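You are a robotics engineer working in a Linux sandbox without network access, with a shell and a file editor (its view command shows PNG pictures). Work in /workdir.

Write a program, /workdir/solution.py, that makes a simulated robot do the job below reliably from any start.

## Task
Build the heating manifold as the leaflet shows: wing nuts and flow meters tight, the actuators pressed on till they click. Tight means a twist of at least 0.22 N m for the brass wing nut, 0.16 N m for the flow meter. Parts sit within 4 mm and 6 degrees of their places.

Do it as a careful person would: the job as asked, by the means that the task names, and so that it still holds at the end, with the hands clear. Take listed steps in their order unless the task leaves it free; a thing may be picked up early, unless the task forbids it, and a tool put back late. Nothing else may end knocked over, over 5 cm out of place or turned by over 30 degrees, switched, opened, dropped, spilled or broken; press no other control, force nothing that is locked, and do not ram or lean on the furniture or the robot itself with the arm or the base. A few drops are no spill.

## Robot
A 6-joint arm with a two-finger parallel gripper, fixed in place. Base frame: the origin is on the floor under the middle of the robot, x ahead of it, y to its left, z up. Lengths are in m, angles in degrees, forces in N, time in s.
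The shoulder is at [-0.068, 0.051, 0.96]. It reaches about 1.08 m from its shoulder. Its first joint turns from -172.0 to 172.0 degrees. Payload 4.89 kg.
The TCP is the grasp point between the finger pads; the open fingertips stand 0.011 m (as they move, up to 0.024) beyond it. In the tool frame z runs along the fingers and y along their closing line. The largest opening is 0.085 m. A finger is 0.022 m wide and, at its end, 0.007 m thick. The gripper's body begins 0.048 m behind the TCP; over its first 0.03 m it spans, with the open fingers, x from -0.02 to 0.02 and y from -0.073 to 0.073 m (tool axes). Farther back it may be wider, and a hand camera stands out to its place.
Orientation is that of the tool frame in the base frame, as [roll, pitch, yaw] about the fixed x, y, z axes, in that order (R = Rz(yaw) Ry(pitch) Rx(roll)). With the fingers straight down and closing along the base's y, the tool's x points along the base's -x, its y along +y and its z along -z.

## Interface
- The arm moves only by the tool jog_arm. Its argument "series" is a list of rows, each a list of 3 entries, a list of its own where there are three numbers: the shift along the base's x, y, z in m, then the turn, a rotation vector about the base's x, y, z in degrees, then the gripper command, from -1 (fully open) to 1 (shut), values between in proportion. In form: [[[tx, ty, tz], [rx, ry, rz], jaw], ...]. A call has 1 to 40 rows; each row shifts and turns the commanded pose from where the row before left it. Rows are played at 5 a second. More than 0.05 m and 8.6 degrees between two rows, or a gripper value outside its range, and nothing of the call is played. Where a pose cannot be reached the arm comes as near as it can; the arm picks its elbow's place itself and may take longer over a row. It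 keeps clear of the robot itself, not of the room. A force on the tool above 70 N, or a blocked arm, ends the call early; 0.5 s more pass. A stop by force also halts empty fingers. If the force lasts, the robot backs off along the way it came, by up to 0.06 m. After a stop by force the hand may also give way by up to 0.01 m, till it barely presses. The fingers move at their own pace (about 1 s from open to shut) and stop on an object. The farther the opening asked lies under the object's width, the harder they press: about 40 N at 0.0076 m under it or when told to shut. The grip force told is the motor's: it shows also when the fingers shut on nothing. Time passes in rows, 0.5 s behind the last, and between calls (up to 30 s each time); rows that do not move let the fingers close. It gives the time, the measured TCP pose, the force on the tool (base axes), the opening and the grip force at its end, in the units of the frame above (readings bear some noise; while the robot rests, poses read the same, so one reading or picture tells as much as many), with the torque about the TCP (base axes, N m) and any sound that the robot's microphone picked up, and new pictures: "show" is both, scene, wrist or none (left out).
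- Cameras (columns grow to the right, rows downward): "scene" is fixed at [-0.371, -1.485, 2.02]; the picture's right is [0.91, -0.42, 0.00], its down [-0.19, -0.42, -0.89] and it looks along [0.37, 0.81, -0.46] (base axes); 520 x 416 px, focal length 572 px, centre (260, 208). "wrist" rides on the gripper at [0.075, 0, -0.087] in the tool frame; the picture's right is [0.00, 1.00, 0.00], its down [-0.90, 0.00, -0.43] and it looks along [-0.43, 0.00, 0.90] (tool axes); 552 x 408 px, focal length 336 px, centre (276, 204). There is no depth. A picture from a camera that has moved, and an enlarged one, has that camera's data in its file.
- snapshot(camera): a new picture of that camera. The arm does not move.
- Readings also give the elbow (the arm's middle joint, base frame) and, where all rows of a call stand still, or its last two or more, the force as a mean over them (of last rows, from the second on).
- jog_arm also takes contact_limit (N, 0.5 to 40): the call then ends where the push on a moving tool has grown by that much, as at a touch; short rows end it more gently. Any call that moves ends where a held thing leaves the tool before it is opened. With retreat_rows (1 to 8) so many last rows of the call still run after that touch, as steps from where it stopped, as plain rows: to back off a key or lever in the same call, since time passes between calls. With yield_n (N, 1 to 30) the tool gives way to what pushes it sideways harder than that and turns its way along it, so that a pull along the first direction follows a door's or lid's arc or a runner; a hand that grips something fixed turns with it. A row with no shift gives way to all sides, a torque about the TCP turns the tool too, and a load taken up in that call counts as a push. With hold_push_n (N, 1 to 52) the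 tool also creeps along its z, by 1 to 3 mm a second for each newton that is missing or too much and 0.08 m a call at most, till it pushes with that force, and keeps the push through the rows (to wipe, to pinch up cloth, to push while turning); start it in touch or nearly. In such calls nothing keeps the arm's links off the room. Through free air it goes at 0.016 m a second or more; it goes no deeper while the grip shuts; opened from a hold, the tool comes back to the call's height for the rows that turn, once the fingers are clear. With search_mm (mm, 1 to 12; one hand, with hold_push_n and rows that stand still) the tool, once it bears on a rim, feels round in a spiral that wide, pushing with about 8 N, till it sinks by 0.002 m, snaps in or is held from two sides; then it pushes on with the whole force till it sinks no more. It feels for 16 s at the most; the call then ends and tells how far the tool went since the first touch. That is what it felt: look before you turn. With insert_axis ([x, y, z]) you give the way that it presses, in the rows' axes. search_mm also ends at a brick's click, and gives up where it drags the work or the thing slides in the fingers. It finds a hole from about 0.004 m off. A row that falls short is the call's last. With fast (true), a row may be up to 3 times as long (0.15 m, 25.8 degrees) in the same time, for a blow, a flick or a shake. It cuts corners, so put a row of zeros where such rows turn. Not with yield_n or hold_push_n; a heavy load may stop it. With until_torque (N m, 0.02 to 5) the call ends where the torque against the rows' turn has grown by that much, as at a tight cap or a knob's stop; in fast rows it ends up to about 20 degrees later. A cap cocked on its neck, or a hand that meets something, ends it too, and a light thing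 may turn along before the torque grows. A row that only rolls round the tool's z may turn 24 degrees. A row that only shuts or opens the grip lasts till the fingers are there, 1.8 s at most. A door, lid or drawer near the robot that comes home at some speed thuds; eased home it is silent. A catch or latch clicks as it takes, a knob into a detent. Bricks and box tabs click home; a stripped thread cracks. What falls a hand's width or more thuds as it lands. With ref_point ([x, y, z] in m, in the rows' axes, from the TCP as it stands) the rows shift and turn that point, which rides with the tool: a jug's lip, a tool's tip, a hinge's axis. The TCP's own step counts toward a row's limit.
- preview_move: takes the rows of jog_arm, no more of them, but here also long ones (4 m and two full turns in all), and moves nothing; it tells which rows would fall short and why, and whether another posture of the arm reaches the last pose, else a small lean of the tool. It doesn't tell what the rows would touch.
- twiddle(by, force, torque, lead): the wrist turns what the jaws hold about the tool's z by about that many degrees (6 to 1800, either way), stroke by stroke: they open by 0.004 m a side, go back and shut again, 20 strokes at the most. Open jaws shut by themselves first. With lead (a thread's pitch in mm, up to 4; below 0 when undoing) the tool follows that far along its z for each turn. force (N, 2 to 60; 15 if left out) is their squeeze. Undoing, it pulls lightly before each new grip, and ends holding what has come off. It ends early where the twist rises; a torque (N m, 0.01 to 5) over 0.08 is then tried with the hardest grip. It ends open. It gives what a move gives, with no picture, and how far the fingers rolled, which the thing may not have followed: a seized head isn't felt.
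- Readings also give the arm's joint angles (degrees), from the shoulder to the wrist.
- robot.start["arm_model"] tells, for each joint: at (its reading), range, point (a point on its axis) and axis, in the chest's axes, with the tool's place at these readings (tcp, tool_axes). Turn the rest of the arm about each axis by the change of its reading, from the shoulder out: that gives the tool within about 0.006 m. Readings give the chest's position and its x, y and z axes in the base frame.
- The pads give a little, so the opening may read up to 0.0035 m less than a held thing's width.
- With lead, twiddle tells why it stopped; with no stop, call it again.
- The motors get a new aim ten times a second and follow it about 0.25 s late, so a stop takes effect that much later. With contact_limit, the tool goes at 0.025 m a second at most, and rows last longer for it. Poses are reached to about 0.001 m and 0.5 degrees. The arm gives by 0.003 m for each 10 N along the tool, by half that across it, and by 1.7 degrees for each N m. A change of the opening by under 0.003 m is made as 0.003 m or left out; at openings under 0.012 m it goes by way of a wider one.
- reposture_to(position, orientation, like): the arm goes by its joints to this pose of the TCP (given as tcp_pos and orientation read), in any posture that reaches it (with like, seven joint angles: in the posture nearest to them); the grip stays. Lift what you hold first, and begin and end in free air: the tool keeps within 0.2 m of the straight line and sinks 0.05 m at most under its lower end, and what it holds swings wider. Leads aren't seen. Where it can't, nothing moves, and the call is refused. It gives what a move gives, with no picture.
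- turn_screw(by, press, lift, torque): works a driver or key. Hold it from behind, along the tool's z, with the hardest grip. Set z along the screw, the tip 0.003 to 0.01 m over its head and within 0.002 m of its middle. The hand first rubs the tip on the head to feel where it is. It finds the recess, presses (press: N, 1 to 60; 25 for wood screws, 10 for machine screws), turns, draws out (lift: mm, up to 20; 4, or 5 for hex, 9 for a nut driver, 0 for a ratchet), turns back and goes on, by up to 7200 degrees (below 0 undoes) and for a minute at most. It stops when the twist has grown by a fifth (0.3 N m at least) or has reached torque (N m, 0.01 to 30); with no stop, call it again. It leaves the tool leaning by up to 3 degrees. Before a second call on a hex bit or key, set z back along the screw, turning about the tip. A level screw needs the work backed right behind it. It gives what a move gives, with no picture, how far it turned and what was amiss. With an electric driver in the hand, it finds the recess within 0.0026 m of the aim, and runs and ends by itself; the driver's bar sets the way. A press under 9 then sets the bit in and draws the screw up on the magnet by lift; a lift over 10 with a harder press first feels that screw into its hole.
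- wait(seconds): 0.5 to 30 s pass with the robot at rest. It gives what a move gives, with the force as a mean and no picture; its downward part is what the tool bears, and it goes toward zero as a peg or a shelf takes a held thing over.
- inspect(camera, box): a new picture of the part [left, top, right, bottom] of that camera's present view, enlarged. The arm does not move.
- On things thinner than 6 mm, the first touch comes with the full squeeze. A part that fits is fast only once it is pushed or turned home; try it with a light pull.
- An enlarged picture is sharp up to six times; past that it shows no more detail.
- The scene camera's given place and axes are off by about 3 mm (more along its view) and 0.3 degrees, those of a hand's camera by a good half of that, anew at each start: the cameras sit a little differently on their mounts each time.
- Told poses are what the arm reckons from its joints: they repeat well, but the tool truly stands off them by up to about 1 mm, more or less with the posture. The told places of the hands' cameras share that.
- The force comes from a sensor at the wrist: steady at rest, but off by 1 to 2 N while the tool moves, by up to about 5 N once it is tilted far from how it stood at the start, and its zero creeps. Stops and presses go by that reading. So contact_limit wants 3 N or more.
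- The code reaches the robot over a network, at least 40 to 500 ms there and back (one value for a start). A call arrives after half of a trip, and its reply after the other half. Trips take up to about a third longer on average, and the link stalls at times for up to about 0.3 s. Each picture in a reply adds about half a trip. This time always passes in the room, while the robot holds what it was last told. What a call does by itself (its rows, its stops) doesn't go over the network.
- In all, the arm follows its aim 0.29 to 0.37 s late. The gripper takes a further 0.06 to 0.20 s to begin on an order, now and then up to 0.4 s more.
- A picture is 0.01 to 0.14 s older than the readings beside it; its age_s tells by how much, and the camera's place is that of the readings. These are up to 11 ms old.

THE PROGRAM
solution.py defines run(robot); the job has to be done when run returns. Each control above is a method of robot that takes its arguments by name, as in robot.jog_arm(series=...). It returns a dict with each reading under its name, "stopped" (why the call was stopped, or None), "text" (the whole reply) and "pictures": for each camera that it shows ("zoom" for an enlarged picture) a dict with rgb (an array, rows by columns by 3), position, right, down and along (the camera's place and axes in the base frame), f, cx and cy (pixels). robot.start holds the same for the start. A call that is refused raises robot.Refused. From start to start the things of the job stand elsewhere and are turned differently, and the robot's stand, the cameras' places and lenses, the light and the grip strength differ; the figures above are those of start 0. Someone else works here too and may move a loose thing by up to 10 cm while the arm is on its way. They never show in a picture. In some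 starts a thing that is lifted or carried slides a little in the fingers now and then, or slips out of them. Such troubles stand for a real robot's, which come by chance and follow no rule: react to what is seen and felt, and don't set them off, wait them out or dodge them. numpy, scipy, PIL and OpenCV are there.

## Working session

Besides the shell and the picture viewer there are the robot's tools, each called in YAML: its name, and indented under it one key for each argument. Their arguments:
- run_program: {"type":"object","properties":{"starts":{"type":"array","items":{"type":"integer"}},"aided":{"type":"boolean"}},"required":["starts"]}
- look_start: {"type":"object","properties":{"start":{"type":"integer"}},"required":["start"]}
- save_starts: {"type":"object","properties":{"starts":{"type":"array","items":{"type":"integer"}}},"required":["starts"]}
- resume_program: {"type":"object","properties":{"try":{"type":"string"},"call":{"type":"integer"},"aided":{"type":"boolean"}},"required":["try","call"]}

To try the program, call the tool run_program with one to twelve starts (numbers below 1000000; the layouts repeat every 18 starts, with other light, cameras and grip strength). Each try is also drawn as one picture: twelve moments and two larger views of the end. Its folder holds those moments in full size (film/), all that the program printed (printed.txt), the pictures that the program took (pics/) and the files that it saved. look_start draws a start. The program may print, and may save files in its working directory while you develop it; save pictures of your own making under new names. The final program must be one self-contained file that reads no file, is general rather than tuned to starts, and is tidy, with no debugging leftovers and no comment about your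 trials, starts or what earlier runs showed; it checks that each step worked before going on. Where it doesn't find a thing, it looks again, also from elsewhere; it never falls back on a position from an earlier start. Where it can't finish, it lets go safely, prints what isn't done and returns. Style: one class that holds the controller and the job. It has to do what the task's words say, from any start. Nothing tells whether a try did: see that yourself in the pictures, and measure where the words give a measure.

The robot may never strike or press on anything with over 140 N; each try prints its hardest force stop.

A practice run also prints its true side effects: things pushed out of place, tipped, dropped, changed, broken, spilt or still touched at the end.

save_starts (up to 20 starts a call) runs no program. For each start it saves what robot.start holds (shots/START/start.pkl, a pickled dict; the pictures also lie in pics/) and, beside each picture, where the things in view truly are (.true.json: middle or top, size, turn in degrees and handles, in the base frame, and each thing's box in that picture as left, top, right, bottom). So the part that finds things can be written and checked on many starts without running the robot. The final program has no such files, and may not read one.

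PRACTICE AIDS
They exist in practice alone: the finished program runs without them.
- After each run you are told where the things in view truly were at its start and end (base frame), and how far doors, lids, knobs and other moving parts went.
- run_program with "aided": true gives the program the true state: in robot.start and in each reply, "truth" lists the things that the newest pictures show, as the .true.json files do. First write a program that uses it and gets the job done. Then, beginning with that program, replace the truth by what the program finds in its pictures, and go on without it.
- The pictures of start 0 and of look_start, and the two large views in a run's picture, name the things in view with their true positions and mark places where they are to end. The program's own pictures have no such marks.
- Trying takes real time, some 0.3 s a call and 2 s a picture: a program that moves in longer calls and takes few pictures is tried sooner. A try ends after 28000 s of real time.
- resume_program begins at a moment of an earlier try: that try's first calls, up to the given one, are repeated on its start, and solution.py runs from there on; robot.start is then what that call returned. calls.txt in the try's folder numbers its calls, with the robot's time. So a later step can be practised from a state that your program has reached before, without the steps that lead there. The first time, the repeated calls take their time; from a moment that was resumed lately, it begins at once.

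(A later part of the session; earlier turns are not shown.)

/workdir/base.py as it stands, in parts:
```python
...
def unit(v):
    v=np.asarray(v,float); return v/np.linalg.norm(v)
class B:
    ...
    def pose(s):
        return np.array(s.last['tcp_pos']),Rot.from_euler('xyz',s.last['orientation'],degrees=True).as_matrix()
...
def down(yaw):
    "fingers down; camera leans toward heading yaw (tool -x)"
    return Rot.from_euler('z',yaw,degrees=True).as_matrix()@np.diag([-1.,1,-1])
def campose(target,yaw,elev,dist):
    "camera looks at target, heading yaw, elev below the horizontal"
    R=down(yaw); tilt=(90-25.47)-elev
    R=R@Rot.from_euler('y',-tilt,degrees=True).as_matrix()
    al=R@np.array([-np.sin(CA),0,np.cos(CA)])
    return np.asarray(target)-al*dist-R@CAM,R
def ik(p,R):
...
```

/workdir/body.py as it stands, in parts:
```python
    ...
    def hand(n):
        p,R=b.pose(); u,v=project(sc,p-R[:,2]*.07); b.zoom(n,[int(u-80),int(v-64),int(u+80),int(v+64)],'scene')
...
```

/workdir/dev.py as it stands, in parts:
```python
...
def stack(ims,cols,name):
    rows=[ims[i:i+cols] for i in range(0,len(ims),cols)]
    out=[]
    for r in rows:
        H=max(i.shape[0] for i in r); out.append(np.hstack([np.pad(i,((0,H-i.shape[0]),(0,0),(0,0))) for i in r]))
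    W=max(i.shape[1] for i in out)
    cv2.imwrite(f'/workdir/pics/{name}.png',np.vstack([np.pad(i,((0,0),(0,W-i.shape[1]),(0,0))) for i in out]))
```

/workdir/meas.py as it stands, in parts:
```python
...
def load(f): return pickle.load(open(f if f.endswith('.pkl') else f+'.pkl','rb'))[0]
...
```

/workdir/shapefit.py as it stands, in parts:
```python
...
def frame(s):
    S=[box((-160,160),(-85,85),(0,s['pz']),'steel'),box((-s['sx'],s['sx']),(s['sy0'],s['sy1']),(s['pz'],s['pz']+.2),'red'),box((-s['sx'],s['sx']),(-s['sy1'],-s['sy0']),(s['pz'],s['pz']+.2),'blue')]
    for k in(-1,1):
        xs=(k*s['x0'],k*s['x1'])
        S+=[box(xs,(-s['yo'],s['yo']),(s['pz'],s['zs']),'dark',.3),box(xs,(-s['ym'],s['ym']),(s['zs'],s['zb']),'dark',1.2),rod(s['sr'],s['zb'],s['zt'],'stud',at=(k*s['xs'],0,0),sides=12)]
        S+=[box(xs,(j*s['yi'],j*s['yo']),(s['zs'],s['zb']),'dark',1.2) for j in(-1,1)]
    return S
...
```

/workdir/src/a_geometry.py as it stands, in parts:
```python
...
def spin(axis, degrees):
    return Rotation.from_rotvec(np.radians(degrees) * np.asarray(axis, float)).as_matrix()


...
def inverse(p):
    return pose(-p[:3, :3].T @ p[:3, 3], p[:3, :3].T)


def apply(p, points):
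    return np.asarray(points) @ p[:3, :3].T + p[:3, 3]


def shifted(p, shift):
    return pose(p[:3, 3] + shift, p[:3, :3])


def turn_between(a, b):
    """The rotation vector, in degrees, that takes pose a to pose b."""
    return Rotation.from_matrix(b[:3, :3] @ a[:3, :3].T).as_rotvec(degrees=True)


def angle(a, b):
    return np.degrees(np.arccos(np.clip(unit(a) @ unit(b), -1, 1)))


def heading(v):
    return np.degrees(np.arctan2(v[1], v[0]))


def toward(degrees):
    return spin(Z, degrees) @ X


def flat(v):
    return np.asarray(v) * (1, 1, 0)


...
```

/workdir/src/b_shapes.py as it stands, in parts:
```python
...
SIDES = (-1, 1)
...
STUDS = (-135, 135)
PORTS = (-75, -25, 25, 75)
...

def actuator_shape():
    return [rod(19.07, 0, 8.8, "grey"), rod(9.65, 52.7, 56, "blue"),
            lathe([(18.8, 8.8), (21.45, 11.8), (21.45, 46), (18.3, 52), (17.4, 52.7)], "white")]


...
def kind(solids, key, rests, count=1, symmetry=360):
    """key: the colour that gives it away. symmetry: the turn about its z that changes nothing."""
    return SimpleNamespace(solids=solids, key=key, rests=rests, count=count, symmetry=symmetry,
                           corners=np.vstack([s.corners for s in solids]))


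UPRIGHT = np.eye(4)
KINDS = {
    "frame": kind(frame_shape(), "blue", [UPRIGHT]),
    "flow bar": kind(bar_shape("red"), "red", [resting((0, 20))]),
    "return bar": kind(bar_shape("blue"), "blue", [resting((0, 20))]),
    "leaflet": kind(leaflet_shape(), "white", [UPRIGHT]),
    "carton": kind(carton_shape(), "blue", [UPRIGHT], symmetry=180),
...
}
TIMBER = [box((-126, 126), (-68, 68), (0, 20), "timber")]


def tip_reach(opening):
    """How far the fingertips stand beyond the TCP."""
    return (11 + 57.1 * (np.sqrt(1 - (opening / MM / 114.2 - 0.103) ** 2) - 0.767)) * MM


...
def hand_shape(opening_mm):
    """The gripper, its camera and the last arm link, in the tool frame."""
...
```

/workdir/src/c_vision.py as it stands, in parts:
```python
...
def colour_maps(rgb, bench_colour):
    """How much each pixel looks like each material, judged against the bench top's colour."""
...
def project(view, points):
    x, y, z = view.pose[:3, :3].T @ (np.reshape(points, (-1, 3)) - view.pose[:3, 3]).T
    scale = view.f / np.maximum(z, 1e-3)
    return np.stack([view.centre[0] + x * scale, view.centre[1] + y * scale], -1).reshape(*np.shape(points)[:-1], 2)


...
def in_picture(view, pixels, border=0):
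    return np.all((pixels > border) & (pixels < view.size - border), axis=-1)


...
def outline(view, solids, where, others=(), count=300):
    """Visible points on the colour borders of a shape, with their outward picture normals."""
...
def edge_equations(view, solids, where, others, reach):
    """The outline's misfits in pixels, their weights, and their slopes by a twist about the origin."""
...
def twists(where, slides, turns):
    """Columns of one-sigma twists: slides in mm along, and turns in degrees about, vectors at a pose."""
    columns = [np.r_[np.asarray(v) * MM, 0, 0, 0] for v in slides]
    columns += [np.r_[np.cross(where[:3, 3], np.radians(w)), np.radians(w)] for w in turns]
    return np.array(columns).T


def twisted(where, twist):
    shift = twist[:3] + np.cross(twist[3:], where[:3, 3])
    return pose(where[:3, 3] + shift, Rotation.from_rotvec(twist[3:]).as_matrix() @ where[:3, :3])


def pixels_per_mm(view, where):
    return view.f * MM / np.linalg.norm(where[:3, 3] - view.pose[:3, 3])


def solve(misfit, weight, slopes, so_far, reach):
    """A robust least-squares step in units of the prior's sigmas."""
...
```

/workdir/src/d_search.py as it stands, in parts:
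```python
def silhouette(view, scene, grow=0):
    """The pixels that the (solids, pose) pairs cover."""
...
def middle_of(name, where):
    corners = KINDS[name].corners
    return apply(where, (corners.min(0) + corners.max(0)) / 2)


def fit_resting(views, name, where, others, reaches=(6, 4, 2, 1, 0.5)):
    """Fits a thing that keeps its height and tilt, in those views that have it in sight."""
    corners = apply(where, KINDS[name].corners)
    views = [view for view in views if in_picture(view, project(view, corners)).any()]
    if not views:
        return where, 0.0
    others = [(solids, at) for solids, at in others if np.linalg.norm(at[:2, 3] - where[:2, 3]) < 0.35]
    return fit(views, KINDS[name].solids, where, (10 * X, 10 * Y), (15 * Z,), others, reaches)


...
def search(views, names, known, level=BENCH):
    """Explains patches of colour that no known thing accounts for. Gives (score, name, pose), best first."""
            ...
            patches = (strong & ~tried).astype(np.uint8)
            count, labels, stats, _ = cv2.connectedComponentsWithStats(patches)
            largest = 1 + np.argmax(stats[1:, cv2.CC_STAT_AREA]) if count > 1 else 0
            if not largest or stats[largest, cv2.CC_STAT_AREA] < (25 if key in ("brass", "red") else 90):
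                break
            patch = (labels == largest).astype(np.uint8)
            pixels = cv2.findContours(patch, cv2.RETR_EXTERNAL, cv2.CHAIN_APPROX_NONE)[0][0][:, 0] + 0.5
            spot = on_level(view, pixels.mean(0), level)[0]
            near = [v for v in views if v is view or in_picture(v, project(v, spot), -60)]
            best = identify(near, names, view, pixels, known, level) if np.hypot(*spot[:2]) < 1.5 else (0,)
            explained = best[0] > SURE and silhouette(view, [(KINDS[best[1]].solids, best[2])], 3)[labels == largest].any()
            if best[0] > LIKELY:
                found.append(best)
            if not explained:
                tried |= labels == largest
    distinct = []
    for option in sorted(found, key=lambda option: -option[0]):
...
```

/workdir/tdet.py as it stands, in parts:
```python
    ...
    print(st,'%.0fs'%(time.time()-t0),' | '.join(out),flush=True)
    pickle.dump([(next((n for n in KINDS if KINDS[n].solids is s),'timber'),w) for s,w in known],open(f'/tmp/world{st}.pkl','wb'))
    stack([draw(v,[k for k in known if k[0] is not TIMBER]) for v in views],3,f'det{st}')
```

View /workdir/pics/a.png

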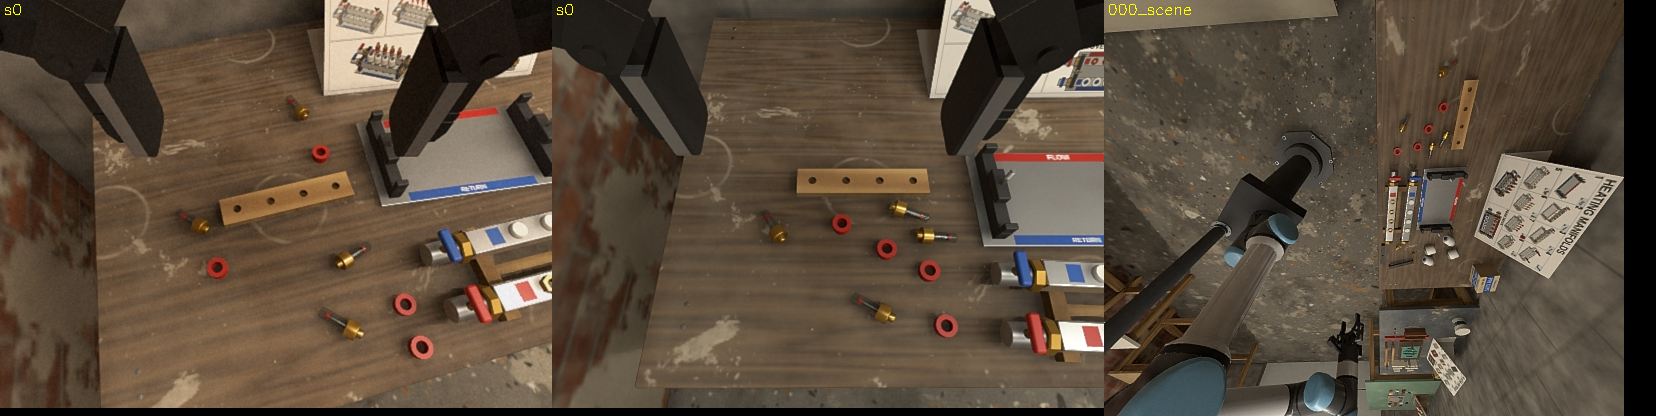

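```bash
cd /workdir; python3 - <<'E'
import pickle,numpy as np
for st in range(18):
    s=pickle.load(open(f'shots/{st}/start.pkl','rb')); m=s['arm_model']
    print(st,m['point'][0],m['point'][1][2],s['chest position'],s['tcp_pos'],s['orientation'])
E
```

```text
0 [0.06, 0.0, 0.0] 0.0 [-0.0001, 0.0002, 0.96] [0.1463, 0.5754, 0.9952] [-180.0, 0.0, -180.0]
1 [0.06, 0.0, 0.0] 0.0 [0.0001, 0.0002, 0.9599] [0.3967, 0.306, 1.0495] [-180.0, 0.0, -180.0]
2 [0.06, 0.0, 0.0] 0.0 [-0.0002, -0.0001, 0.96] [0.0665, 0.5666, 1.0665] [180.0, 0.0, -180.0]
3 [0.06, 0.0, 0.0] 0.0 [0.0, -0.0001, 0.9601] [0.0735, 0.4275, 1.009] [-179.9, 0.0, -180.0]
4 [0.06, 0.0, 0.0] 0.0 [0.0001, -0.0001, 0.96] [0.3423, 0.5133, 0.9854] [180.0, -0.1, -180.0]
5 [0.06, 0.0, 0.0] 0.0 [0.0, -0.0001, 0.9599] [0.56, -0.0238, 1.0777] [-180.0, 0.0, -180.0]
6 [0.06, 0.0, 0.0] 0.0 [-0.0001, -0.0, 0.9599] [0.5324, 0.1749, 1.0817] [180.0, 0.0, 180.0]
7 [0.06, 0.0, 0.0] 0.0 [0.0001, 0.0001, 0.9601] [0.1292, 0.4147, 1.0012] [180.0, 0.0, -180.0]
8 [0.06, 0.0, 0.0] 0.0 [-0.0001, -0.0, 0.96] [0.5605, 0.0006, 1.0479] [180.0, 0.0, -180.0]
9 [0.06, 0.0, 0.0] 0.0 [-0.0002, -0.0001, 0.9601] [0.3302, 0.3233, 1.0571] [-179.9, -0.1, -179.9]
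10 [0.06, 0.0, 0.0] 0.0 [-0.0, -0.0002, 0.96] [0.5074, 0.1336, 1.0715] [180.0, 0.0, 180.0]
11 [0.06, 0.0, 0.0] 0.0 [0.0, -0.0002, 0.9602] [0.0159, 0.5913, 1.0137] [180.0, 0.0, 180.0]
12 [0.06, 0.0, 0.0] 0.0 [0.0001, -0.0002, 0.96] [0.4752, 0.2721, 1.0311] [180.0, 0.1, 180.0]
13 [0.06, 0.0, 0.0] 0.0 [0.0, 0.0001, 0.9601] [0.5837, 0.1557, 1.0941] [-180.0, 0.0, -180.0]
14 [0.06, 0.0, 0.0] 0.0 [-0.0001, 0.0002, 0.9601] [0.6028, -0.0731, 1.0632] [-179.9, 0.1, -179.9]
15 [0.06, 0.0, 0.0] 0.0 [-0.0001, -0.0, 0.9599] [0.5514, 0.1017, 1.0193] [180.0, 0.0, -179.9]
16 [0.06, 0.0, 0.0] 0.0 [0.0001, 0.0001, 0.96] [0.5404, 0.149, 1.0403] [179.9, 0.0, -179.9]
17 [0.06, 0.0, 0.0] 0.0 [-0.0001, -0.0, 0.9598] [0.5158, 0.2898, 1.0774] [-180.0, 0.0, 180.0]
```

```bash
cd /workdir; sed -i 's/\[a-d\]_/[a-f]_/' dev.py; cat > src/e_arm.py <<'E'


# ------------------------------------------------------------ arm and clearance

SHOULDER = np.array([0.06, 0, 0.96])
UPPER_ARM, FOREARM, OFFSET, WRIST, HAND = 0.425, 0.392, 0.134, 0.1, 0.242
RANGES = np.array([(-168, 168), (-90, 108), (9, 158), (-60, 268), (15, 165), (-172, 172)])
MOUNT = pose((0.075, 0, -0.087), Rotation.from_euler("xz", (-25.47, 90), degrees=True).as_matrix())
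CELL, CELLS = 2 * MM, 1400


def joints_of(tool):
    """The six joint angles of a tool pose, elbow up; None where the arm can't take it."""
    x, z = tool[:3, 0], tool[:3, 2]
    wrist = tool[:3, 3] - HAND * z - SHOULDER
    if np.hypot(*wrist[:2]) < 0.25:
        return None
    pan = np.arctan2(wrist[1], wrist[0]) - np.arcsin(OFFSET / np.hypot(*wrist[:2]))
    out, side = np.array([np.cos(pan), np.sin(pan), 0]), np.array([-np.sin(pan), np.cos(pan), 0])
    link = (z @ out * Z - z[2] * out) / max(np.hypot(z @ out, z[2]), 1e-9)
    ahead, up = (wrist - WRIST * link) @ out, wrist[2] - WRIST * link[2]
    bend = (ahead ** 2 + up ** 2 - UPPER_ARM ** 2 - FOREARM ** 2) / (2 * UPPER_ARM * FOREARM)
    if abs(bend) > 1:
        return None
    elbow = np.arccos(bend)
    lift = np.arctan2(ahead, up) - np.arctan2(FOREARM * np.sin(elbow), UPPER_ARM + FOREARM * bend)
    joints = np.degrees([pan, lift, elbow, lift + elbow + np.arctan2(link[2], link @ out),
                         np.arccos(np.clip(side @ z, -1, 1)), np.arctan2(link @ tool[:3, 1], -link @ x)])
    return joints if np.all((joints > RANGES[:, 0]) & (joints < RANGES[:, 1])) else None


def arm_at(joints):
    """The tool pose at these joint angles, and points on the underside of the forearm and wrist."""
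    pan, lift, elbow, pitch, swing, roll = np.radians(joints)
    out, side = np.array([np.cos(pan), np.sin(pan), 0]), np.array([-np.sin(pan), np.cos(pan), 0])
    middle = SHOULDER + UPPER_ARM * (np.sin(lift) * out + np.cos(lift) * Z)
    end = middle + FOREARM * (np.sin(lift + elbow) * out + np.cos(lift + elbow) * Z)
    slope = pitch - lift - elbow
    link = np.cos(slope) * out + np.sin(slope) * Z
    ahead = np.sin(slope) * out - np.cos(slope) * Z
    z, across = np.cos(swing) * side + np.sin(swing) * ahead, np.sin(swing) * side - np.cos(swing) * ahead
    x, y = np.cos(roll) * -link + np.sin(roll) * across, np.sin(roll) * link + np.cos(roll) * across
    wrist = end + OFFSET * side + WRIST * link
    spine = np.array([middle * 0.4 + end * 0.6, middle * 0.2 + end * 0.8, end - 0.02 * side, end + 0.05 * side,
                      end + OFFSET * side, end + OFFSET * side - 0.03 * link, wrist - 0.05 * link, wrist, wrist - 0.03 * z])
    return pose(wrist + HAND * z, np.c_[x, y, z]), (spine[:, None] + BOWL).reshape(-1, 3)


BOWL = 0.055 * np.array([toward(a) * np.cos(down) - Z * np.sin(down) for down in (0, 0.6, 1.2) for a in range(0, 360, 45)])


def skin(solids, spacing):
    """Points spread over the faces of the solids."""
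    points = []
    for s in solids:
        for corners in s.corners[ConvexHull(s.corners).simplices]:
            n = int(np.linalg.norm(corners - np.roll(corners, 1, axis=0), axis=1).max() / spacing) + 1
            shares = np.array([(i, j, n - i - j) for i in range(n + 1) for j in range(n + 1 - i)]) / n
            points.append(shares @ corners)
    points = np.vstack([s.corners for s in solids] + points)
    corners = sum(len(s.corners) for s in solids)
    keep = np.unique(np.round(points / spacing), axis=0, return_index=True)[1]
    return points[np.union1d(keep, np.arange(corners))]


@functools.lru_cache(maxsize=None)
def hand_points(opening_mm):
    """Points on the fingers, and points on the rest of the hand."""
    solids = hand_shape(opening_mm)
    return skin(solids[:4], 4 * MM), skin(solids[4:], 9 * MM)


@functools.lru_cache(maxsize=None)
def thing_points(name):
    return skin(KINDS[name].solids, (9 if "bar" in name else 5) * MM)


def cells_of(points):
    return np.clip(points[:, :2] / CELL + CELLS / 2, 0, CELLS - 1).astype(int)


def relief(scene):
    """Maps of the scene's height over the bench, keyed by the margin in mm that they add round things."""
    heights = np.zeros((CELLS, CELLS), np.float32)
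    for solids, where in scene:
        for s in solids:
            cells = cells_of(apply(where, s.corners))
            rows, columns = np.mgrid[tuple(slice(low, high + 1) for low, high in zip(cells.min(0), cells.max(0)))]
            ground = np.stack([(rows + 0.5 - CELLS / 2) * CELL, (columns + 0.5 - CELLS / 2) * CELL], -1)
            normals = s.planes[:, :3] @ where[:3, :3].T
            room = normals @ where[:3, 3] - s.planes[:, 3] - ground @ normals[:, :2].T
            room += 0.4 * CELL * np.hypot(*normals.T[:2])
            upward = normals[:, 2] > -1e-6
            bounds = room / np.where(upward, np.maximum(normals[:, 2], 1e-6), normals[:, 2])
            top, bottom = bounds[..., upward].min(-1), bounds[..., ~upward].max(-1)
            heights[rows, columns] = np.maximum(heights[rows, columns], np.where(top >= bottom, top - BENCH, 0))
    maps = {}
    for margin in (2, 4, 8, 16):
        grown = cv2.dilate(heights, cv2.getStructuringElement(cv2.MORPH_ELLIPSE, (margin + 1,) * 2))
        maps[margin] = np.where(grown > 0, grown + max(1, margin / 2) * MM, 0.7 * MM)
    return maps


def above(heights, points, by=0.0):
    return bool(np.all(points[:, 2] - BENCH - by > heights[tuple(cells_of(points).T)]))


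def is_clear(maps, tool, opening, margin=2):
    """Whether the arm reaches a pose with the fingers so many mm, and all else a little more, from everything."""
    joints = joints_of(tool)
    if joints is None:
        return False
    fingers, body = hand_points(round(opening / MM))
    return (above(maps[margin], apply(tool, fingers)) and above(maps[max(margin, 4)], apply(tool, body), 4 * MM)
            and above(maps[16], arm_at(joints)[1]))


def between(a, b, share):
    return pose(a[:3, 3] + (b[:3, 3] - a[:3, 3]) * share, spin(turn_between(a, b), share) @ a[:3, :3])


def line(a, b, stride=0.045, turn=8.0):
    """Even steps from pose a, which is left out, to pose b."""
    count = int(max(np.linalg.norm(b[:3, 3] - a[:3, 3]) / stride, np.linalg.norm(turn_between(a, b)) / turn)) + 1
    return [between(a, b, k / count) for k in range(1, count + 1)]


def swing(a, b, stride=0.045, turn=8.0):
    """Steps from the joint angles a, which are left out, to the joint angles b."""
    tools = [arm_at(joints)[0] for joints in np.linspace(a, b, 9)]
    count = int(8 * max(max(np.linalg.norm(q[:3, 3] - p[:3, 3]) / stride, np.linalg.norm(turn_between(p, q)) / turn)
                        for p, q in zip(tools, tools[1:]))) + 1
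    return [arm_at(joints)[0] for joints in np.linspace(a, b, count + 1)[1:]]


def route(maps, start, goal, opening, load=np.zeros((0, 3))):
    """Legs, as joint angles, that take the hand and the points of its load over everything. None if there are none."""
    def free(legs, margin):
        return all(is_clear(maps, tool, opening, margin) and above(maps[margin], apply(tool, load))
                   for a, b in legs for tool in swing(a, b, 0.012, 4.0))

    def lifted(tool, height):
        rise = max(0.0, BENCH + height - apply(tool, outer)[:, 2].min())
        for inward in np.arange(0, 0.3, 0.01):
            joints = joints_of(shifted(tool, Z * rise - unit(flat(tool[:3, 3] - SHOULDER)) * inward))
            if joints is not None:
                return joints
        return joints_of(tool)

    outer = np.vstack([*hand_points(round(opening / MM)), load])
    first, last = joints_of(start), joints_of(goal)
    if first is None or last is None:
        return None
    if np.abs(first - last).max() < 12 and free([(first, last)], 4):
        return [(first, last)]
    for margin in (8, 2):
        for height in (0.11, 0.16, 0.22, 0.3):
            stops = [first, lifted(start, height), lifted(goal, height), last]
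            legs = list(zip(stops, stops[1:]))
            if free(legs[1:2], 16) and free(legs[::2], margin):
                return [(a, b) for a, b in legs if np.abs(a - b).max() > 0.01]
    return None


def looking_at(spot, bearing, elevation, distance):
    """The tool pose from which the wrist camera looks at a spot, facing that bearing."""
    along = spin(toward(bearing + 90), elevation) @ toward(bearing)
    right = toward(bearing + 90)
    return pose(spot - along * distance, np.c_[right, np.cross(along, right), along]) @ inverse(MOUNT)
E
cat > /tmp/t.py <<'E'
import sys,time; sys.path.insert(0,'/workdir')
from dev import *
import base
r=np.random.default_rng(0); err=0;n=0
for i in range(300):
    q=r.uniform([-60,-20,30,60,30,-160],[100,60,120,160,150,160]); T=arm_at(q)[0]
    q2=joints_of(T); q3=base.ik(T[:3,3],T[:3,:3])
    if q2 is not None: err=max(err,np.abs(q2-q).max(),np.abs(q3-q).max(),abs(np.linalg.det(T[:3,:3])-1)); n+=1
print(n,err)
p,R=base.campose([.5,.4,.76],45,50,.3); print(np.abs(looking_at(np.array([.5,.4,.76]),45,50,.3)-pose(p,R)).max())
W=pickle.load(open('/tmp/world0.pkl','rb'))
t=time.time(); maps=relief([(KINDS[n].solids if n in KINDS else TIMBER,w) for n,w in W]); print(time.time()-t)
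t=time.time(); print([len(x) for x in hand_points(40)],time.time()-t)
T=pose((.5,.3,.9),base.down(45)); t=time.time()
for i in range(100): is_clear(maps,T,.04)
print((time.time()-t)*10,'ms')
cv2.imwrite('/workdir/pics/a.png',(maps[2][700:1350,700:1300]/0.1*255).clip(0,255)[::-1,::-1].astype(np.uint8))
E
timeout 100 python3 /tmp/t.py
```

```text
285 1.2789769243681803e-13
3.3306690738754696e-16
0.13927221298217773
[516, 1404] 0.027294397354125977
0.2179884910583496 ms
```

View /workdir/pics/a.png

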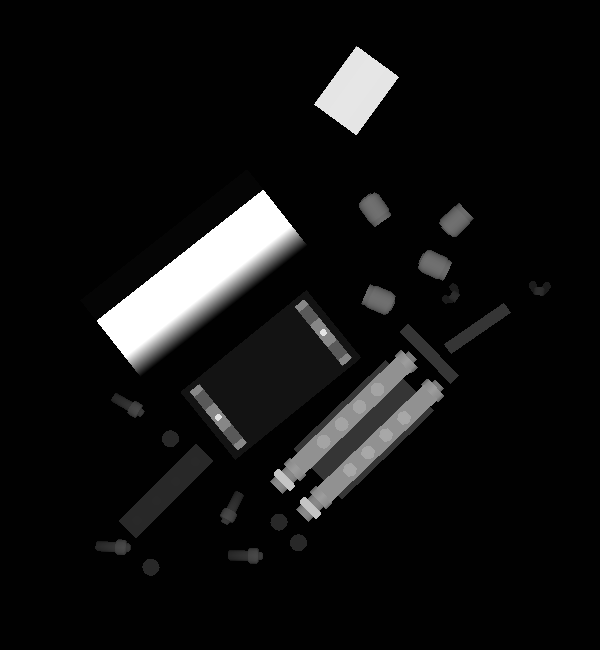

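```bash
cd /workdir; python3 - <<'E'
s=open('/workdir/src/b_shapes.py').read()
s=s.replace('''TIMBER = [box((-126, 126), (-68, 68), (0, 20), "timber")]
''','')
s=s.replace('''    "leaflet": kind(''','''    "timber": kind([box((-126, 126), (-68, 68), (0, 20), "timber")], None, [UPRIGHT]),
    "leaflet": kind(''')
open('/workdir/src/b_shapes.py','w').write(s)
s=open('/workdir/src/d_search.py').read()
s=s.replace("near = [v for v in views if v is view or in_picture(v, project(v, spot), -60)]","near = [view, *(v for v in best_views(views, spot) if v is not view)][:4]")
s=s.replace('''def fit_resting(''','''def best_views(views, spot):
    """The views that have a spot in or near their picture, those with the most central one first."""
    offsets = [np.abs((project(view, spot) - view.centre) / view.size + (0, 0.1)).max() for view in views]
    return [views[k] for k in np.argsort(offsets) if offsets[k] < 0.7]


def fit_resting(''')
open('/workdir/src/d_search.py','w').write(s)
E
cat > src/f_grips.py <<'E'


# ---------------------------------------------------------------------- grips

def hold(point, across, width, depths, cost=0.0, rolls=(0,)):
    """A way to pinch a thing: where, along which of its axes (None: any across z), how wide and how deep."""
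    return SimpleNamespace(point=np.array(point) * MM, across=across, width=width * MM,
                           depths=np.array(depths) * MM, cost=cost, rolls=rolls)


BAR_HOLDS = [hold((-12, 0, 18), Y, 36, (12,))]
HOLDS = {
    "flow bar": BAR_HOLDS,
    "return bar": BAR_HOLDS,
    "clamp": [hold((0, y, 15), X, 19.4, (8, 4.5), abs(y) / 30, (0, -10, 10, -20, 20)) for y in (0, -30, 30, -56, 56)],
    "nut": [hold((0, 0, 17), X, 38.3, (11, 6.5, 5)), hold((0, 0, 11.2), Z, 22, (6, 4), 1.5)],
    "meter": [hold((0, 0, 16), None, 25.4, (9, 5.5)), hold((0, 0, 32), Z, 64, (9, 6), 1.5)],
    "ring": [hold((0, 0, 7.5), None, 28.8, (5.5, 3.5)), hold((0, 0, 7.5), Z, 15, (9,), 1.0)],
    "actuator": [hold((0, 0, 33), None, 42.9, (12, 7)), hold((0, 0, 28), Z, 56, (10, 6), 1.5)],
}
SLACK = 11 * MM
NARROWNESS = {8: 0.0, 4: 0.3, 2: 1.2}


def closing_lines(where, how):
    """The directions, near enough to level, along which the fingers may close."""
    axis = where[:3, 2]
    if how.across is not None:
        lines = [where[:3, :3] @ how.across]
    elif abs(axis[2]) > 0.7:
        lines = [unit(np.cross(toward(a), axis)) for a in range(0, 180, 15)]
    else:
        lines = [spin(axis, roll) @ unit(np.cross(axis, Z)) for roll in (0, -10, 10, -20, 20, -30, 30)]
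    return [k * line for line in lines if abs(line[2]) < 0.52 for k in SIDES]


def grips_of(name, where):
    """Grips that keep the fingertips off the bench, cheapest first. inside: the thing's pose in the hand."""
    grips = []
    for how in HOLDS[name]:
        point = apply(where, how.point)
        for y, lean, roll in itertools.product(closing_lines(where, how), np.arange(-60, 61, 7.5), how.rolls):
            z = spin(y, lean) @ unit(y * y[2] - Z)
            square = np.c_[np.cross(y, z), y, z]
            axes = spin(unit(np.cross(y, Z)), roll) @ square
            tilt, (x_up, y_up, z_up) = angle(axes[:, 2], -Z), axes[2]
            for depth, aside in itertools.product(how.depths, (0, 3 * MM, 6 * MM) if lean else (0,)):
                lowest = point[2] + z_up * depth - abs(x_up) * (11 * MM - aside) - abs(y_up) * (how.width / 2 + 12.5 * MM)
                if tilt < 62 and lowest > BENCH + 1 * MM:
                    offset = (np.sign(x_up) * aside, 0, depth - tip_reach(how.width))
                    cost = how.cost + (tilt / 45) ** 2 + 3 * abs(y_up) + aside / (12 * MM) + 1 - depth / how.depths[0]
                    grips.append(SimpleNamespace(
                        tool=pose(point + axes @ offset, axes), width=how.width, cost=cost,
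                        inside=inverse(pose(point + square @ offset, square)) @ where))
    return sorted(grips, key=lambda grip: grip.cost)


def backed(tool, distance):
    """The pose so far out of a grip: as near to straight up as the flat pads allow."""
    return shifted(tool, unit(Z - tool[2, 1] * tool[:3, 1]) * distance)


def narrowness(maps, tool, width):
    """The cost of the little room that the open fingers have at a pose; infinite if they have none."""
    if joints_of(tool) is None or joints_of(backed(tool, 60 * MM)) is None:
        return np.inf
    if not is_clear(maps, tool, width + SLACK) or not is_clear(maps, backed(tool, 30 * MM), width + SLACK):
        return np.inf
    return next(cost for margin, cost in NARROWNESS.items() if is_clear(maps, tool, width + SLACK, margin))


def placings(maps, inside, width, goals):
    """The (cost, goal) of those goals where a thing that is held like this can be let go."""
    for goal in goals:
        cost = narrowness(maps, goal @ inverse(inside), width)
        if cost < np.inf:
            yield cost, goal


def best_grip(maps, grips, goals, most_tilt):
    """The cheapest grip that can take the thing and leave it at one of the goals, which all stand alike."""
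    best, least = None, np.inf
    for grip in grips:
        if grip.cost >= least:
            break
        end = goals[0] @ inverse(grip.inside)
        tilt = angle(end[:3, 2], -Z)
        cost = grip.cost + (tilt / 45) ** 2
        if tilt > most_tilt or cost >= least:
            continue
        fingers, body = (apply(end, points)[:, 2].min() - BENCH for points in hand_points(round(grip.width / MM)))
        if fingers > 1 * MM and body > 8 * MM:
            cost += narrowness(maps, grip.tool, grip.width)
            if cost < least:
                cost += next(placings(maps, grip.inside, grip.width, goals), (np.inf,))[0]
            if cost < least:
                best, least = grip, cost
    return best


def turned(where, step):
    """The pose at every so many degrees about the vertical through its origin."""
    return [pose(where[:3, 3], spin(Z, a) @ where[:3, :3]) for a in np.arange(0, 360, step)]


def free_spots(maps, area, count=8):
    """Places within an area of the bench, well in reach, that are farthest from everything."""
    step = 4
    room = cv2.distanceTransform((maps[2][::step, ::step] < 1 * MM).astype(np.uint8), cv2.DIST_L2, 5) * step * CELL
    places = (np.indices(room.shape).reshape(2, -1).T * step + 0.5 - CELLS / 2) * CELL
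    inside = -(places @ area[:, :2].T + area[:, 2]).max(1)
    worth = np.minimum(np.minimum(room.ravel(), 0.11), inside + 0.05)
    worth -= 0.5 * np.maximum(np.abs(np.linalg.norm(places - SHOULDER[:2], axis=1) - 0.68) - 0.1, 0)
    worth[(inside < 0) | (room.ravel() < 0.03)] = -1
    spots = []
    while len(spots) < count and worth.max() > 0:
        spots.append(np.r_[places[np.argmax(worth)], BENCH])
        worth[np.linalg.norm(places - spots[-1][:2], axis=1) < 0.05] = -1
    return spots
E
cat > tplan.py <<'E'
from dev import *
import time
def seat(name,F,k=0):
    if name=='flow bar': return F@pose((0,.045,.034))
    if name=='return bar': return F@pose((0,-.045,.034))
    if name=='clamp': return F@pose((STUDS[k]*MM,0,.060))
    if name=='nut': return F@pose((STUDS[k]*MM,0,.080))
    if name=='meter': return F@pose((PORTS[k]*MM,.045,.034+.03625))
    if name=='ring': return F@pose((PORTS[k]*MM,.045,.034+.03625+.0233))
    return F@pose((PORTS[k]*MM,-.045,.070))
for st in map(int,sys.argv[1:]):
    W=[[n,w] for n,w in pickle.load(open(f'/tmp/world{st}.pkl','rb'))]
    F=W[0][1]; t0=time.time()
    area=ConvexHull(np.array([w[:2,3] for n,w in W if n not in('carton',)])).equations
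    out=[]
    for name in ['flow bar','return bar','clamp','nut','meter','ring','actuator']:
        for k,th in enumerate([t for t in W if t[0]==name]):
            line=[]
            for it in range(4):
                maps=relief([(KINDS[n].solids,w) for n,w in W if w is not th[1]])
                G=grips_of(name,th[1]); S=seat(name,F,k); sym=KINDS[name].symmetry
                goals=turned(S,15 if sym==0 or name=='nut' else sym)
                g=best_grip(maps,G,goals,3 if name in('nut','actuator','meter') else 35); lab='S'
                if g is None and name=='meter': g=best_grip(maps,G,goals,65); lab='P'
                if g is None:
                    spots=free_spots(maps,area)
                    if name in('nut','actuator'):
                        goals=[p for s in spots for p in turned(pose(s),30)]; g=best_grip(maps,G,goals,65); lab='U'
                    if g is None:
                        goals=[pose(s,spin(Z,a))@KINDS[name].rests[0] for s in spots for a in range(0,360,30)]; g=best_grip(maps,G,goals,65); lab='M'
                r=np.linalg.norm(middle_of(name,th[1])[:2]-SHOULDER[:2])
                if g is None: line.append('FAIL r=%.3f'%r); th[1]=S; break
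                goal=next(placings(maps,g.inside,g.width,goals))[1]
                nar=narrowness(maps,g.tool,g.width)
                line.append('%s%d%s%s'%(lab,angle(g.tool[:3,2],-Z),'!' if nar>1 else '','(%.2f c%.1f)'%(r,g.cost) if lab=='M' else ''))
                th[1]=goal
                if lab=='S': break
            out.append(name[0]+':'+','.join(line))
    print(st,'%.0fs'%(time.time()-t0),' '.join(out).replace(',S0',''),flush=True)
E
sed -i 's/TIMBER/KINDS["timber"].solids/g' tdet.py
export OMP_NUM_THREADS=1 OPENBLAS_NUM_THREADS=1; timeout 550 python3 tplan.py 0 1 2 3 4 5 6 7 8 > /tmp/a.txt 2>&1 & timeout 550 python3 tplan.py 9 10 11 12 13 14 15 16 17 > /tmp/b.txt 2>&1; wait; cat /tmp/a.txt /tmp/b.txt
```

```text
0 6s f:S0 r:S0 c:S0 c:S0 n:U52 n:M7(0.71 c0.6),U45 m:P45 m:P37 m:M29(1.04 c1.3),P52 m:M14(0.98 c0.1),P52 r:S7 r:S0 r:S0 r:S0 a:M7(0.94 c0.0),U45 a:U29 a:U45 a:U45
1 6s f:S0 r:S0 c:S0 c:S21 n:M0(0.66 c0.4),M0(0.72 c0.4),M0(0.72 c0.4),M0(0.72 c0.4) n:M0(0.87 c0.4),U45 m:P52 m:P52 m:M22(1.03 c0.6),P45 m:P37 r:S0 r:S0 r:S0 r:S14 a:U29 a:U45 a:U38 a:U45
2 5s f:S0 r:S0 c:S19 c:S0 n:U52 n:U45 m:P52 m:M0(0.91 c0.0),P52 m:P52 r:S0 r:S0 r:S0 a:U29 a:U45 a:U45 a:U45
3 6s f:S0 r:S0 c:S0 c:S0 n:U45 n:M0(0.78 c0.4),U45 m:P52 m:M0(0.93 c0.0),P52 m:P45 m:M14(0.96 c0.1),P52 r:S0 r:S0 r:S0 r:S14 a:M0(0.90 c0.0),U45 a:M7(0.86 c0.0),U45 a:U45 a:U45
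4 6s f:S0 r:S0 c:S0 c:S0 n:M0(0.61 c0.4),U45 n:M0(0.83 c1.5),U45 m:P52 m:P52 m:P59 m:P52 r:FAIL r=0.778 r:S0 r:S14 r:S0 a:M7(0.93 c0.0),U45 a:M0(0.78 c0.0),U45 a:U45 a:U37
5 5s f:S0 r:S0 c:S0 c:S0 n:U45 n:M0(0.89 c0.4),U45 m:P37 m:P52 m:FAIL r=0.496 m:P52 r:S0 r:S0 r:S0 r:S0 a:M0(0.90 c0.0),U45 a:M0(0.72 c0.0),U45 a:U45 a:U31
6 5s f:S0 r:S0 c:S0 c:S0 n:U45 n:M0(0.76 c0.4),U45 m:P52 m:P60! m:P45 m:P52 r:S22 r:S0 r:S0 r:S0 a:U45 a:U37 a:M0(0.84 c0.0),U45 a:U45
7 5s f:S0 r:S0 c:S0 c:S0 n:U45 n:M0(0.72 c0.4),U45 m:M0(0.85 c0.0),P52 m:FAIL r=0.728 m:P52 m:P37 r:S0 r:S0 r:S0 r:S0 a:U37 a:U29 a:U35 a:U45
8 6s f:S0 r:S0 c:S0 c:S0 n:U45 n:M7(0.74 c0.6),U45 m:P52 m:M0(0.89 c0.0),P52 m:M9!(0.75 c1.0),P45 m:M0!(0.80 c0.4),P52 r:S0 r:S0 r:S0 r:S0 a:M14(0.94 c0.1),U45 a:U29 a:M0(0.87 c0.0),U45 a:U45
9 6s f:S0 r:S0 c:S0 c:S0 n:U44 n:M14(0.98 c1.9),M0(0.66 c0.4),M0(0.66 c0.4),M0(0.66 c0.4) m:P52 m:P59 m:P37! r:S0 r:S0 r:S0 r:S0 a:U38 a:M0(0.91 c0.0),U45 a:U45 a:M17(0.82 c0.7),U45
10 5s f:S0 r:S0 c:S0 c:S0 n:U45 n:U45 m:P52 m:M7!(0.80 c0.0),P52 m:M0(0.82 c0.0),P52 r:S0 r:S7 r:S0 r:S0 a:M0(0.90 c0.0),U45 a:M0(0.80 c0.0),U45 a:U45 a:U45
11 5s f:S0 r:S0 c:S0 c:S0 n:U52 n:U45 m:P52 m:P45 m:P45 m:M17(0.75 c1.1),P52 r:S0 r:S7 r:S0 r:S0 a:U35 a:M0(0.87 c0.0),U45 a:U41 a:U45
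12 5s f:S0 r:S0 c:S0 c:S0 n:U45 n:U44 m:P52 m:P52 m:P52 m:P52 r:S0 r:S0 r:S0 r:S0 a:U45 a:M0(0.83 c0.0),U45 a:U59 a:U45
13 5s f:S0 r:S0 c:S0 c:S0 n:U45 n:M0(0.85 c0.4),U45 m:P52 m:P45 m:M14(0.94 c0.1),P52 m:P37 r:S0 r:S0 r:S0 r:S14 a:U41 a:U29 a:U45 a:U45
14 6s f:S0 r:S0 c:S0 c:S0 n:M0(0.77 c0.5),U45 n:M0(0.87 c0.4),U45 m:M0(0.80 c0.0),P52 m:M0(0.87 c0.0),P52 m:M37(1.02 c1.1),P52 r:S0 r:S0 r:S7 r:S0 a:U31 a:U45 a:M0(0.90 c0.0),U45 a:U45
15 6s f:S0 r:S0 c:S0 c:S0 n:M22(0.99 c1.3),U45 n:M0(0.90 c0.4),U45 m:M0(0.72 c0.0),P45 m:M7(0.91 c0.0),P45 m:P37 m:M9(0.95 c1.0),P45 r:S0 r:S0 r:S22 r:S0 a:U29 a:U37 a:U45 a:U45
16 5s f:S0 r:S0 c:S0 c:S0 n:U45 n:M0(0.66 c0.4),U45 m:P52 m:FAIL r=0.861 m:M0(0.89 c0.0),P45 m:P52 r:S7 r:S7 r:S29 r:S0 a:U45 a:U45 a:U38 a:U52
17 5s f:S0 r:S0 c:S0 c:S0 n:U45 n:M0(0.75 c0.4),U45 m:P52 m:M22(0.97 c0.2),P52 m:M7(0.85 c0.0),P52 m:P52 r:S0 r:S0 r:S0 r:S0 a:M0(0.85 c0.0),U45 a:U45 a:U45 a:U38
```

```bash
cd /workdir; cat > src/g_job.py <<'E'


# ------------------------------------------------------------------------ job

class Trouble(Exception):
    """A step did not go as meant."""


class ManifoldBuilder:
    """Drives the robot, keeps track of the things on the bench and builds the manifold."""

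    def __init__(self, robot):
        self.robot, self.reading = robot, robot.start
        self.opening, self.mount = 85 * MM, MOUNT
        self.bench_colour = self.area = self.ahead = self.frame = None
        self.things = []
        self.held = self.inside = None

    # moving

    @property
    def tool(self):
        turn = Rotation.from_euler("xyz", self.reading["orientation"], degrees=True)
        return pose(self.reading["tcp_pos"], turn.as_matrix())

    def play(self, tools, **options):
        """Moves through the poses, one a row. Tells whether the robot stopped early."""
        jaw = float(np.clip(1 - self.opening / (42.5 * MM), -1, 1))
        rows = [[(b[:3, 3] - a[:3, 3]).tolist(), turn_between(a, b).tolist(), jaw]
                for a, b in zip([self.tool, *tools], tools)]
        for first in range(0, len(rows), 40):
            self.reading = self.robot.jog_arm(series=rows[first:first + 40], **options)
            if self.reading["stopped"]:
                return True
        return False

    def pause(self, rows=1, **options):
        return self.play([self.tool] * rows, **options)

    def set_fingers(self, opening):
        self.opening = opening
        self.pause()

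    def glide(self, goal, stride=0.03, **options):
        return self.play(line(self.tool, goal, stride), **options)

    def scene(self, but=()):
        return [(KINDS[thing.name].solids, thing.pose) for thing in self.things
                if thing is not self.held and not any(thing is other for other in but)]

    def travel(self, goal, opening=None, maps=None):
        """Goes to a pose over the top of everything; an empty hand takes the given opening on the way."""
        opening = opening or self.opening
        load = apply(self.inside, thing_points(self.held.name)) if self.held else np.zeros((0, 3))
        legs = route(maps or relief(self.scene()), self.tool, goal, self.reading["opening"] if self.held else opening, load)
        if legs is None:
            raise Trouble("no clear way")
        self.opening = opening
        if self.play([tool for a, b in legs for tool in (*swing(a, b), arm_at(b)[0])]):
            raise Trouble(f"stopped on the way: {self.reading['stopped']}")

    # looking

    def view_of(self, picture):
        """A wrist picture with its colour maps, and with the camera's pose as calibrated."""
        axes = np.c_[picture["right"], picture["down"], picture["along"]]
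        tool = pose(self.reading["tcp_pos"], Rotation.from_matrix(axes).as_matrix() @ MOUNT[:3, :3].T)
        rgb = np.asarray(picture["rgb"])
        bench_colour = self.bench_colour if self.bench_colour is not None else np.median(rgb[..., 1]) * np.array([1.23, 1, 0.77])
        return SimpleNamespace(
            tool=tool, pose=tool @ self.mount, f=picture["f"], centre=np.array([picture["cx"], picture["cy"]]),
            size=np.array(rgb.shape[1::-1]), rgb=rgb, maps=colour_maps(rgb, bench_colour),
            hand=[(hand_shape(round(self.reading["opening"] / MM))[:8], tool)])

    def look(self):
        self.pause(2, show="wrist")
        return self.view_of(self.reading["pictures"]["wrist"])

    def look_at(self, spot, bearing, elevation, distance):
        """Takes a picture of a spot from as near to the asked viewpoint as the arm can get."""
        maps = relief(self.scene())
        outward = (heading(spot - SHOULDER) - bearing + 180) % 360 - 180
        for share, lower, farther in sorted(itertools.product((0, 0.5, 1), (0, 1, 2, 3), (0, 1, 2)), key=sum):
            tool = looking_at(spot, bearing + share * outward, elevation - 8 * lower, distance + 0.05 * farther)
            if is_clear(maps, tool, self.opening, 16):
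                self.travel(tool, maps=maps)
                return self.look()
        raise Trouble("no viewpoint")

    def add(self, name, where):
        self.things.append(SimpleNamespace(name=name, pose=where, fitted=False))
        return self.things[-1]

    def all_of(self, name):
        return [thing for thing in self.things if thing.name == name]

    def discover(self, views, names, least):
        """Adds those of the named things that are still unknown and show in the views."""
        names = [name for name in names if len(self.all_of(name)) < KINDS[name].count]
        for score, name, where in search(views, names, self.scene()) if names else ():
            if score > least and len(self.all_of(name)) < KINDS[name].count:
                self.add(name, where)

    def find_frame(self):
        camera = self.robot.start["pictures"]["scene"]
        place, along = np.array(camera["position"]), np.array(camera["along"])
        first = heading(place + along * (BENCH - place[2]) / along[2] - SHOULDER)
        for turn in (0, 25, -25, 50, -50, 80, -80, 110, -110):
            if abs(first + turn) < 150:
                view = self.look_at(flat(SHOULDER) + toward(first + turn) * 0.76 + Z * BENCH, first + turn, 62, 0.58)
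                self.discover([view], ["frame"], 0.45)
            if self.things:
                self.frame = self.things[0]
                across = self.frame.pose[:3, 1]
                self.ahead = heading(across * np.sign(across @ (self.frame.pose[:3, 3] - SHOULDER)))
                around = [self.spot(x, y) for x in np.linspace(-0.45, 0.45, 40) for y in np.linspace(-0.3, 0.1, 20)]
                pixels = project(view, np.array(around))
                columns, rows = pixels[in_picture(view, pixels)].astype(int).T
                colours = view.rgb[rows, columns][~silhouette(view, [*view.hand, *self.scene()], 4)[rows, columns]]
                warmth = colours[:, 0] / (colours[:, 2] + 1.0)
                self.bench_colour = np.median(colours[warmth > 0.85 * np.median(warmth)], axis=0)
                return
        raise Trouble("the frame is nowhere to be seen")

    def spot(self, right, ahead):
        """A place on the bench, from the frame's middle as the robot faces it."""
        return self.frame.pose[:3, 3] + toward(self.ahead - 90) * right + toward(self.ahead) * ahead

    def sweep(self, shift=0.0):
        """Pictures of the whole working area, in a near and a far row."""
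        rights = np.linspace(-0.42, 0.42, 5) + shift
        places = [(right, -0.1) for right in rights] + [(right, 0.18) for right in rights[::-1]]
        return [self.look_at(self.spot(*place), self.ahead, 66, 0.53) for place in places]

    def calibrate(self, views):
        """Finds where the camera truly sits on the hand, from views of the frame from several sides."""
        so_far = np.zeros(10)
        for reach in (5, 3, 2, 1, 0.7, 0.5):
            frame_free = twists(self.frame.pose, (10 * X, 10 * Y, 0.5 * Z), (5 * Z,))
            mount_free = twists(self.mount, 2 * np.eye(3), 0.2 * np.eye(3))
            parts = []
            for view in views:
                span = max(2.5, reach * pixels_per_mm(view, self.frame.pose))
                misfit, weight, slopes = edge_equations(view, KINDS["frame"].solids, self.frame.pose, self.scene([self.frame]), span)
                axes = view.tool[:3, :3].T
                parts.append((misfit, weight, np.c_[slopes @ frame_free, -slopes @ twists(view.pose, 2 * axes, 0.2 * axes)],
                              np.full(len(misfit), span)))
            misfit, weight, slopes, spans = (np.concatenate(column) for column in zip(*parts))
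            step = solve(misfit, weight, slopes, so_far, spans)
            so_far += step
            self.frame.pose, self.mount = twisted(self.frame.pose, frame_free @ step[:4]), twisted(self.mount, mount_free @ step[4:])
            for view in views:
                view.pose = view.tool @ self.mount

    def survey(self):
        self.find_frame()
        views = self.sweep()
        self.frame.pose = fit_resting(views, "frame", self.frame.pose, [])[0]
        for name in ("return bar", "flow bar", "leaflet"):
            self.discover(views, [name], 0.3)
        close = [self.look_at(self.spot(0, 0), self.ahead + turn, elevation, 0.36)
                 for turn, elevation in ((90, 64), (0, 48), (0, 82), (-90, 64))]
        self.calibrate(close + views)
        return views, close
E
cat > mk.py <<'E'
# mk.py [body.py] -> solution.py ; body files add dev hooks and define run()
import sys,glob
s=''.join(open(f).read() for f in sorted(glob.glob('/workdir/src/[a-y]_*.py')))
if len(sys.argv)>1:
    s+=open('/workdir/hooks.py').read()+open(sys.argv[1]).read()
    if len(sys.argv)>2:
        import base64; s+='\nSTATE=%r\n'%base64.b64encode(open(sys.argv[2],'rb').read())
else: s+=open('/workdir/src/z_run.py').read()
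open('/workdir/solution.py','w').write(s); compile(s,'solution.py','exec')
E
cat > hooks.py <<'E'

import pickle,base64,time
np.set_printoptions(precision=2,suppress=True,linewidth=170)
class Spy:
    def __init__(s,r): s.r=r; s.n=0; s.start=r.start; s.Refused=r.Refused; s.log=open('log.txt','w')
    def __getattr__(s,k):
        f=getattr(s.r,k)
        def g(**a):
            s.n+=1; out=f(**a)
            rows=a.get('series'); b={k:v for k,v in a.items() if k!='series'}
            if rows: b['rows']=len(rows); b['d']=np.sum([r[0] for r in rows],0)*1e3; b['r']=np.sum([r[1] for r in rows],0); b['jaw']=round(rows[-1][2],2)
            s.log.write(f"{s.n} {k} {b}\n    -> "+' | '.join(l for l in out['text'].split('\n') if not l.startswith(('chest','elbow')))+'\n'); s.log.flush()
            return out
        return g
def dump_view(v,name):
    cv2.imwrite(name+'.png',v.rgb[:,:,::-1])
    pickle.dump(dict(tool=v.tool,pose=v.pose,f=v.f,centre=v.centre,rgb=v.rgb,opening=v.opening,bench=v.bench),open(name+'.pkl','wb'))
def overlay(v,items,name,others=()):
    im=(255*(v.rgb[:,:,::-1]/255.)**.8).astype(np.uint8)
    for solids,where in items:
        if any(s.colour in v.maps for s in solids):
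            for p in outline(v,solids,where,others,count=700)[1]: im[min(int(p[1]),im.shape[0]-1),min(int(p[0]),im.shape[1]-1)]=(0,255,0)
    cv2.imwrite(name+'.png',im[::-1,::-1])
class Dev(ManifoldBuilder):
    def __init__(s,robot):
        super().__init__(Spy(robot)); s.nv=0
        if 'STATE' in globals():
            s.__dict__.update(pickle.loads(base64.b64decode(STATE))); s.reading=robot.start
    def view_of(s,picture,*a,**k):
        v=super().view_of(picture,*a,**k); v.opening=s.reading['opening']; v.bench=s.bench_colour; v.n=s.robot.n
        dump_view(v,'v%03d'%s.robot.n); return v
    def save(s):
        pickle.dump({k:v for k,v in s.__dict__.items() if k not in('robot','reading')},open('state%03d.pkl'%s.robot.n,'wb')); print('state at call',s.robot.n)
    def say(s,tag):
        r=s.reading; print(s.robot.n,tag,'t',r['time'],np.array(r['tcp_pos'])*1e3,r['orientation'],'F',r['contact_force'],'T',r['torque'],'op',r['opening'],r['grip_force'],r['stopped'] or '',r.get('sound',''))
E
cat > body.py <<'E'
def run(robot):
    b=Dev(robot); t=time.time()
    views,close=b.survey()
    print('bench',b.bench_colour,'mount',(b.mount[:3,3]-MOUNT[:3,3])*1e3,turn_between(MOUNT,b.mount),'frame',b.frame.pose[:3,3]*1e3,heading(b.frame.pose[:3,0]),'t',b.reading['time'],time.time()-t)
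    b.save()
    if abs(b.frame.pose[0,3]-.552)<.004:
        for k in range(3): b.pause(2); b.say('still')
        for k in range(4): b.play([shifted(b.tool,X*.4*MM)]*3); b.say('x+.4')
        for k in range(4): b.play([shifted(b.tool,Z*.2*MM)]*3); b.say('z+.2')
        for k in range(4): b.play([pose(b.tool[:3,3],spin(X,.2)@b.tool[:3,:3])]*3); b.say('rx+.2')
        b.play([shifted(b.tool,X*30*MM)]); b.say('x+30'); b.pause(); b.say('still'); b.pause(); b.say('still')
E
python3 mk.py body.py
```

```text
(no output)
```

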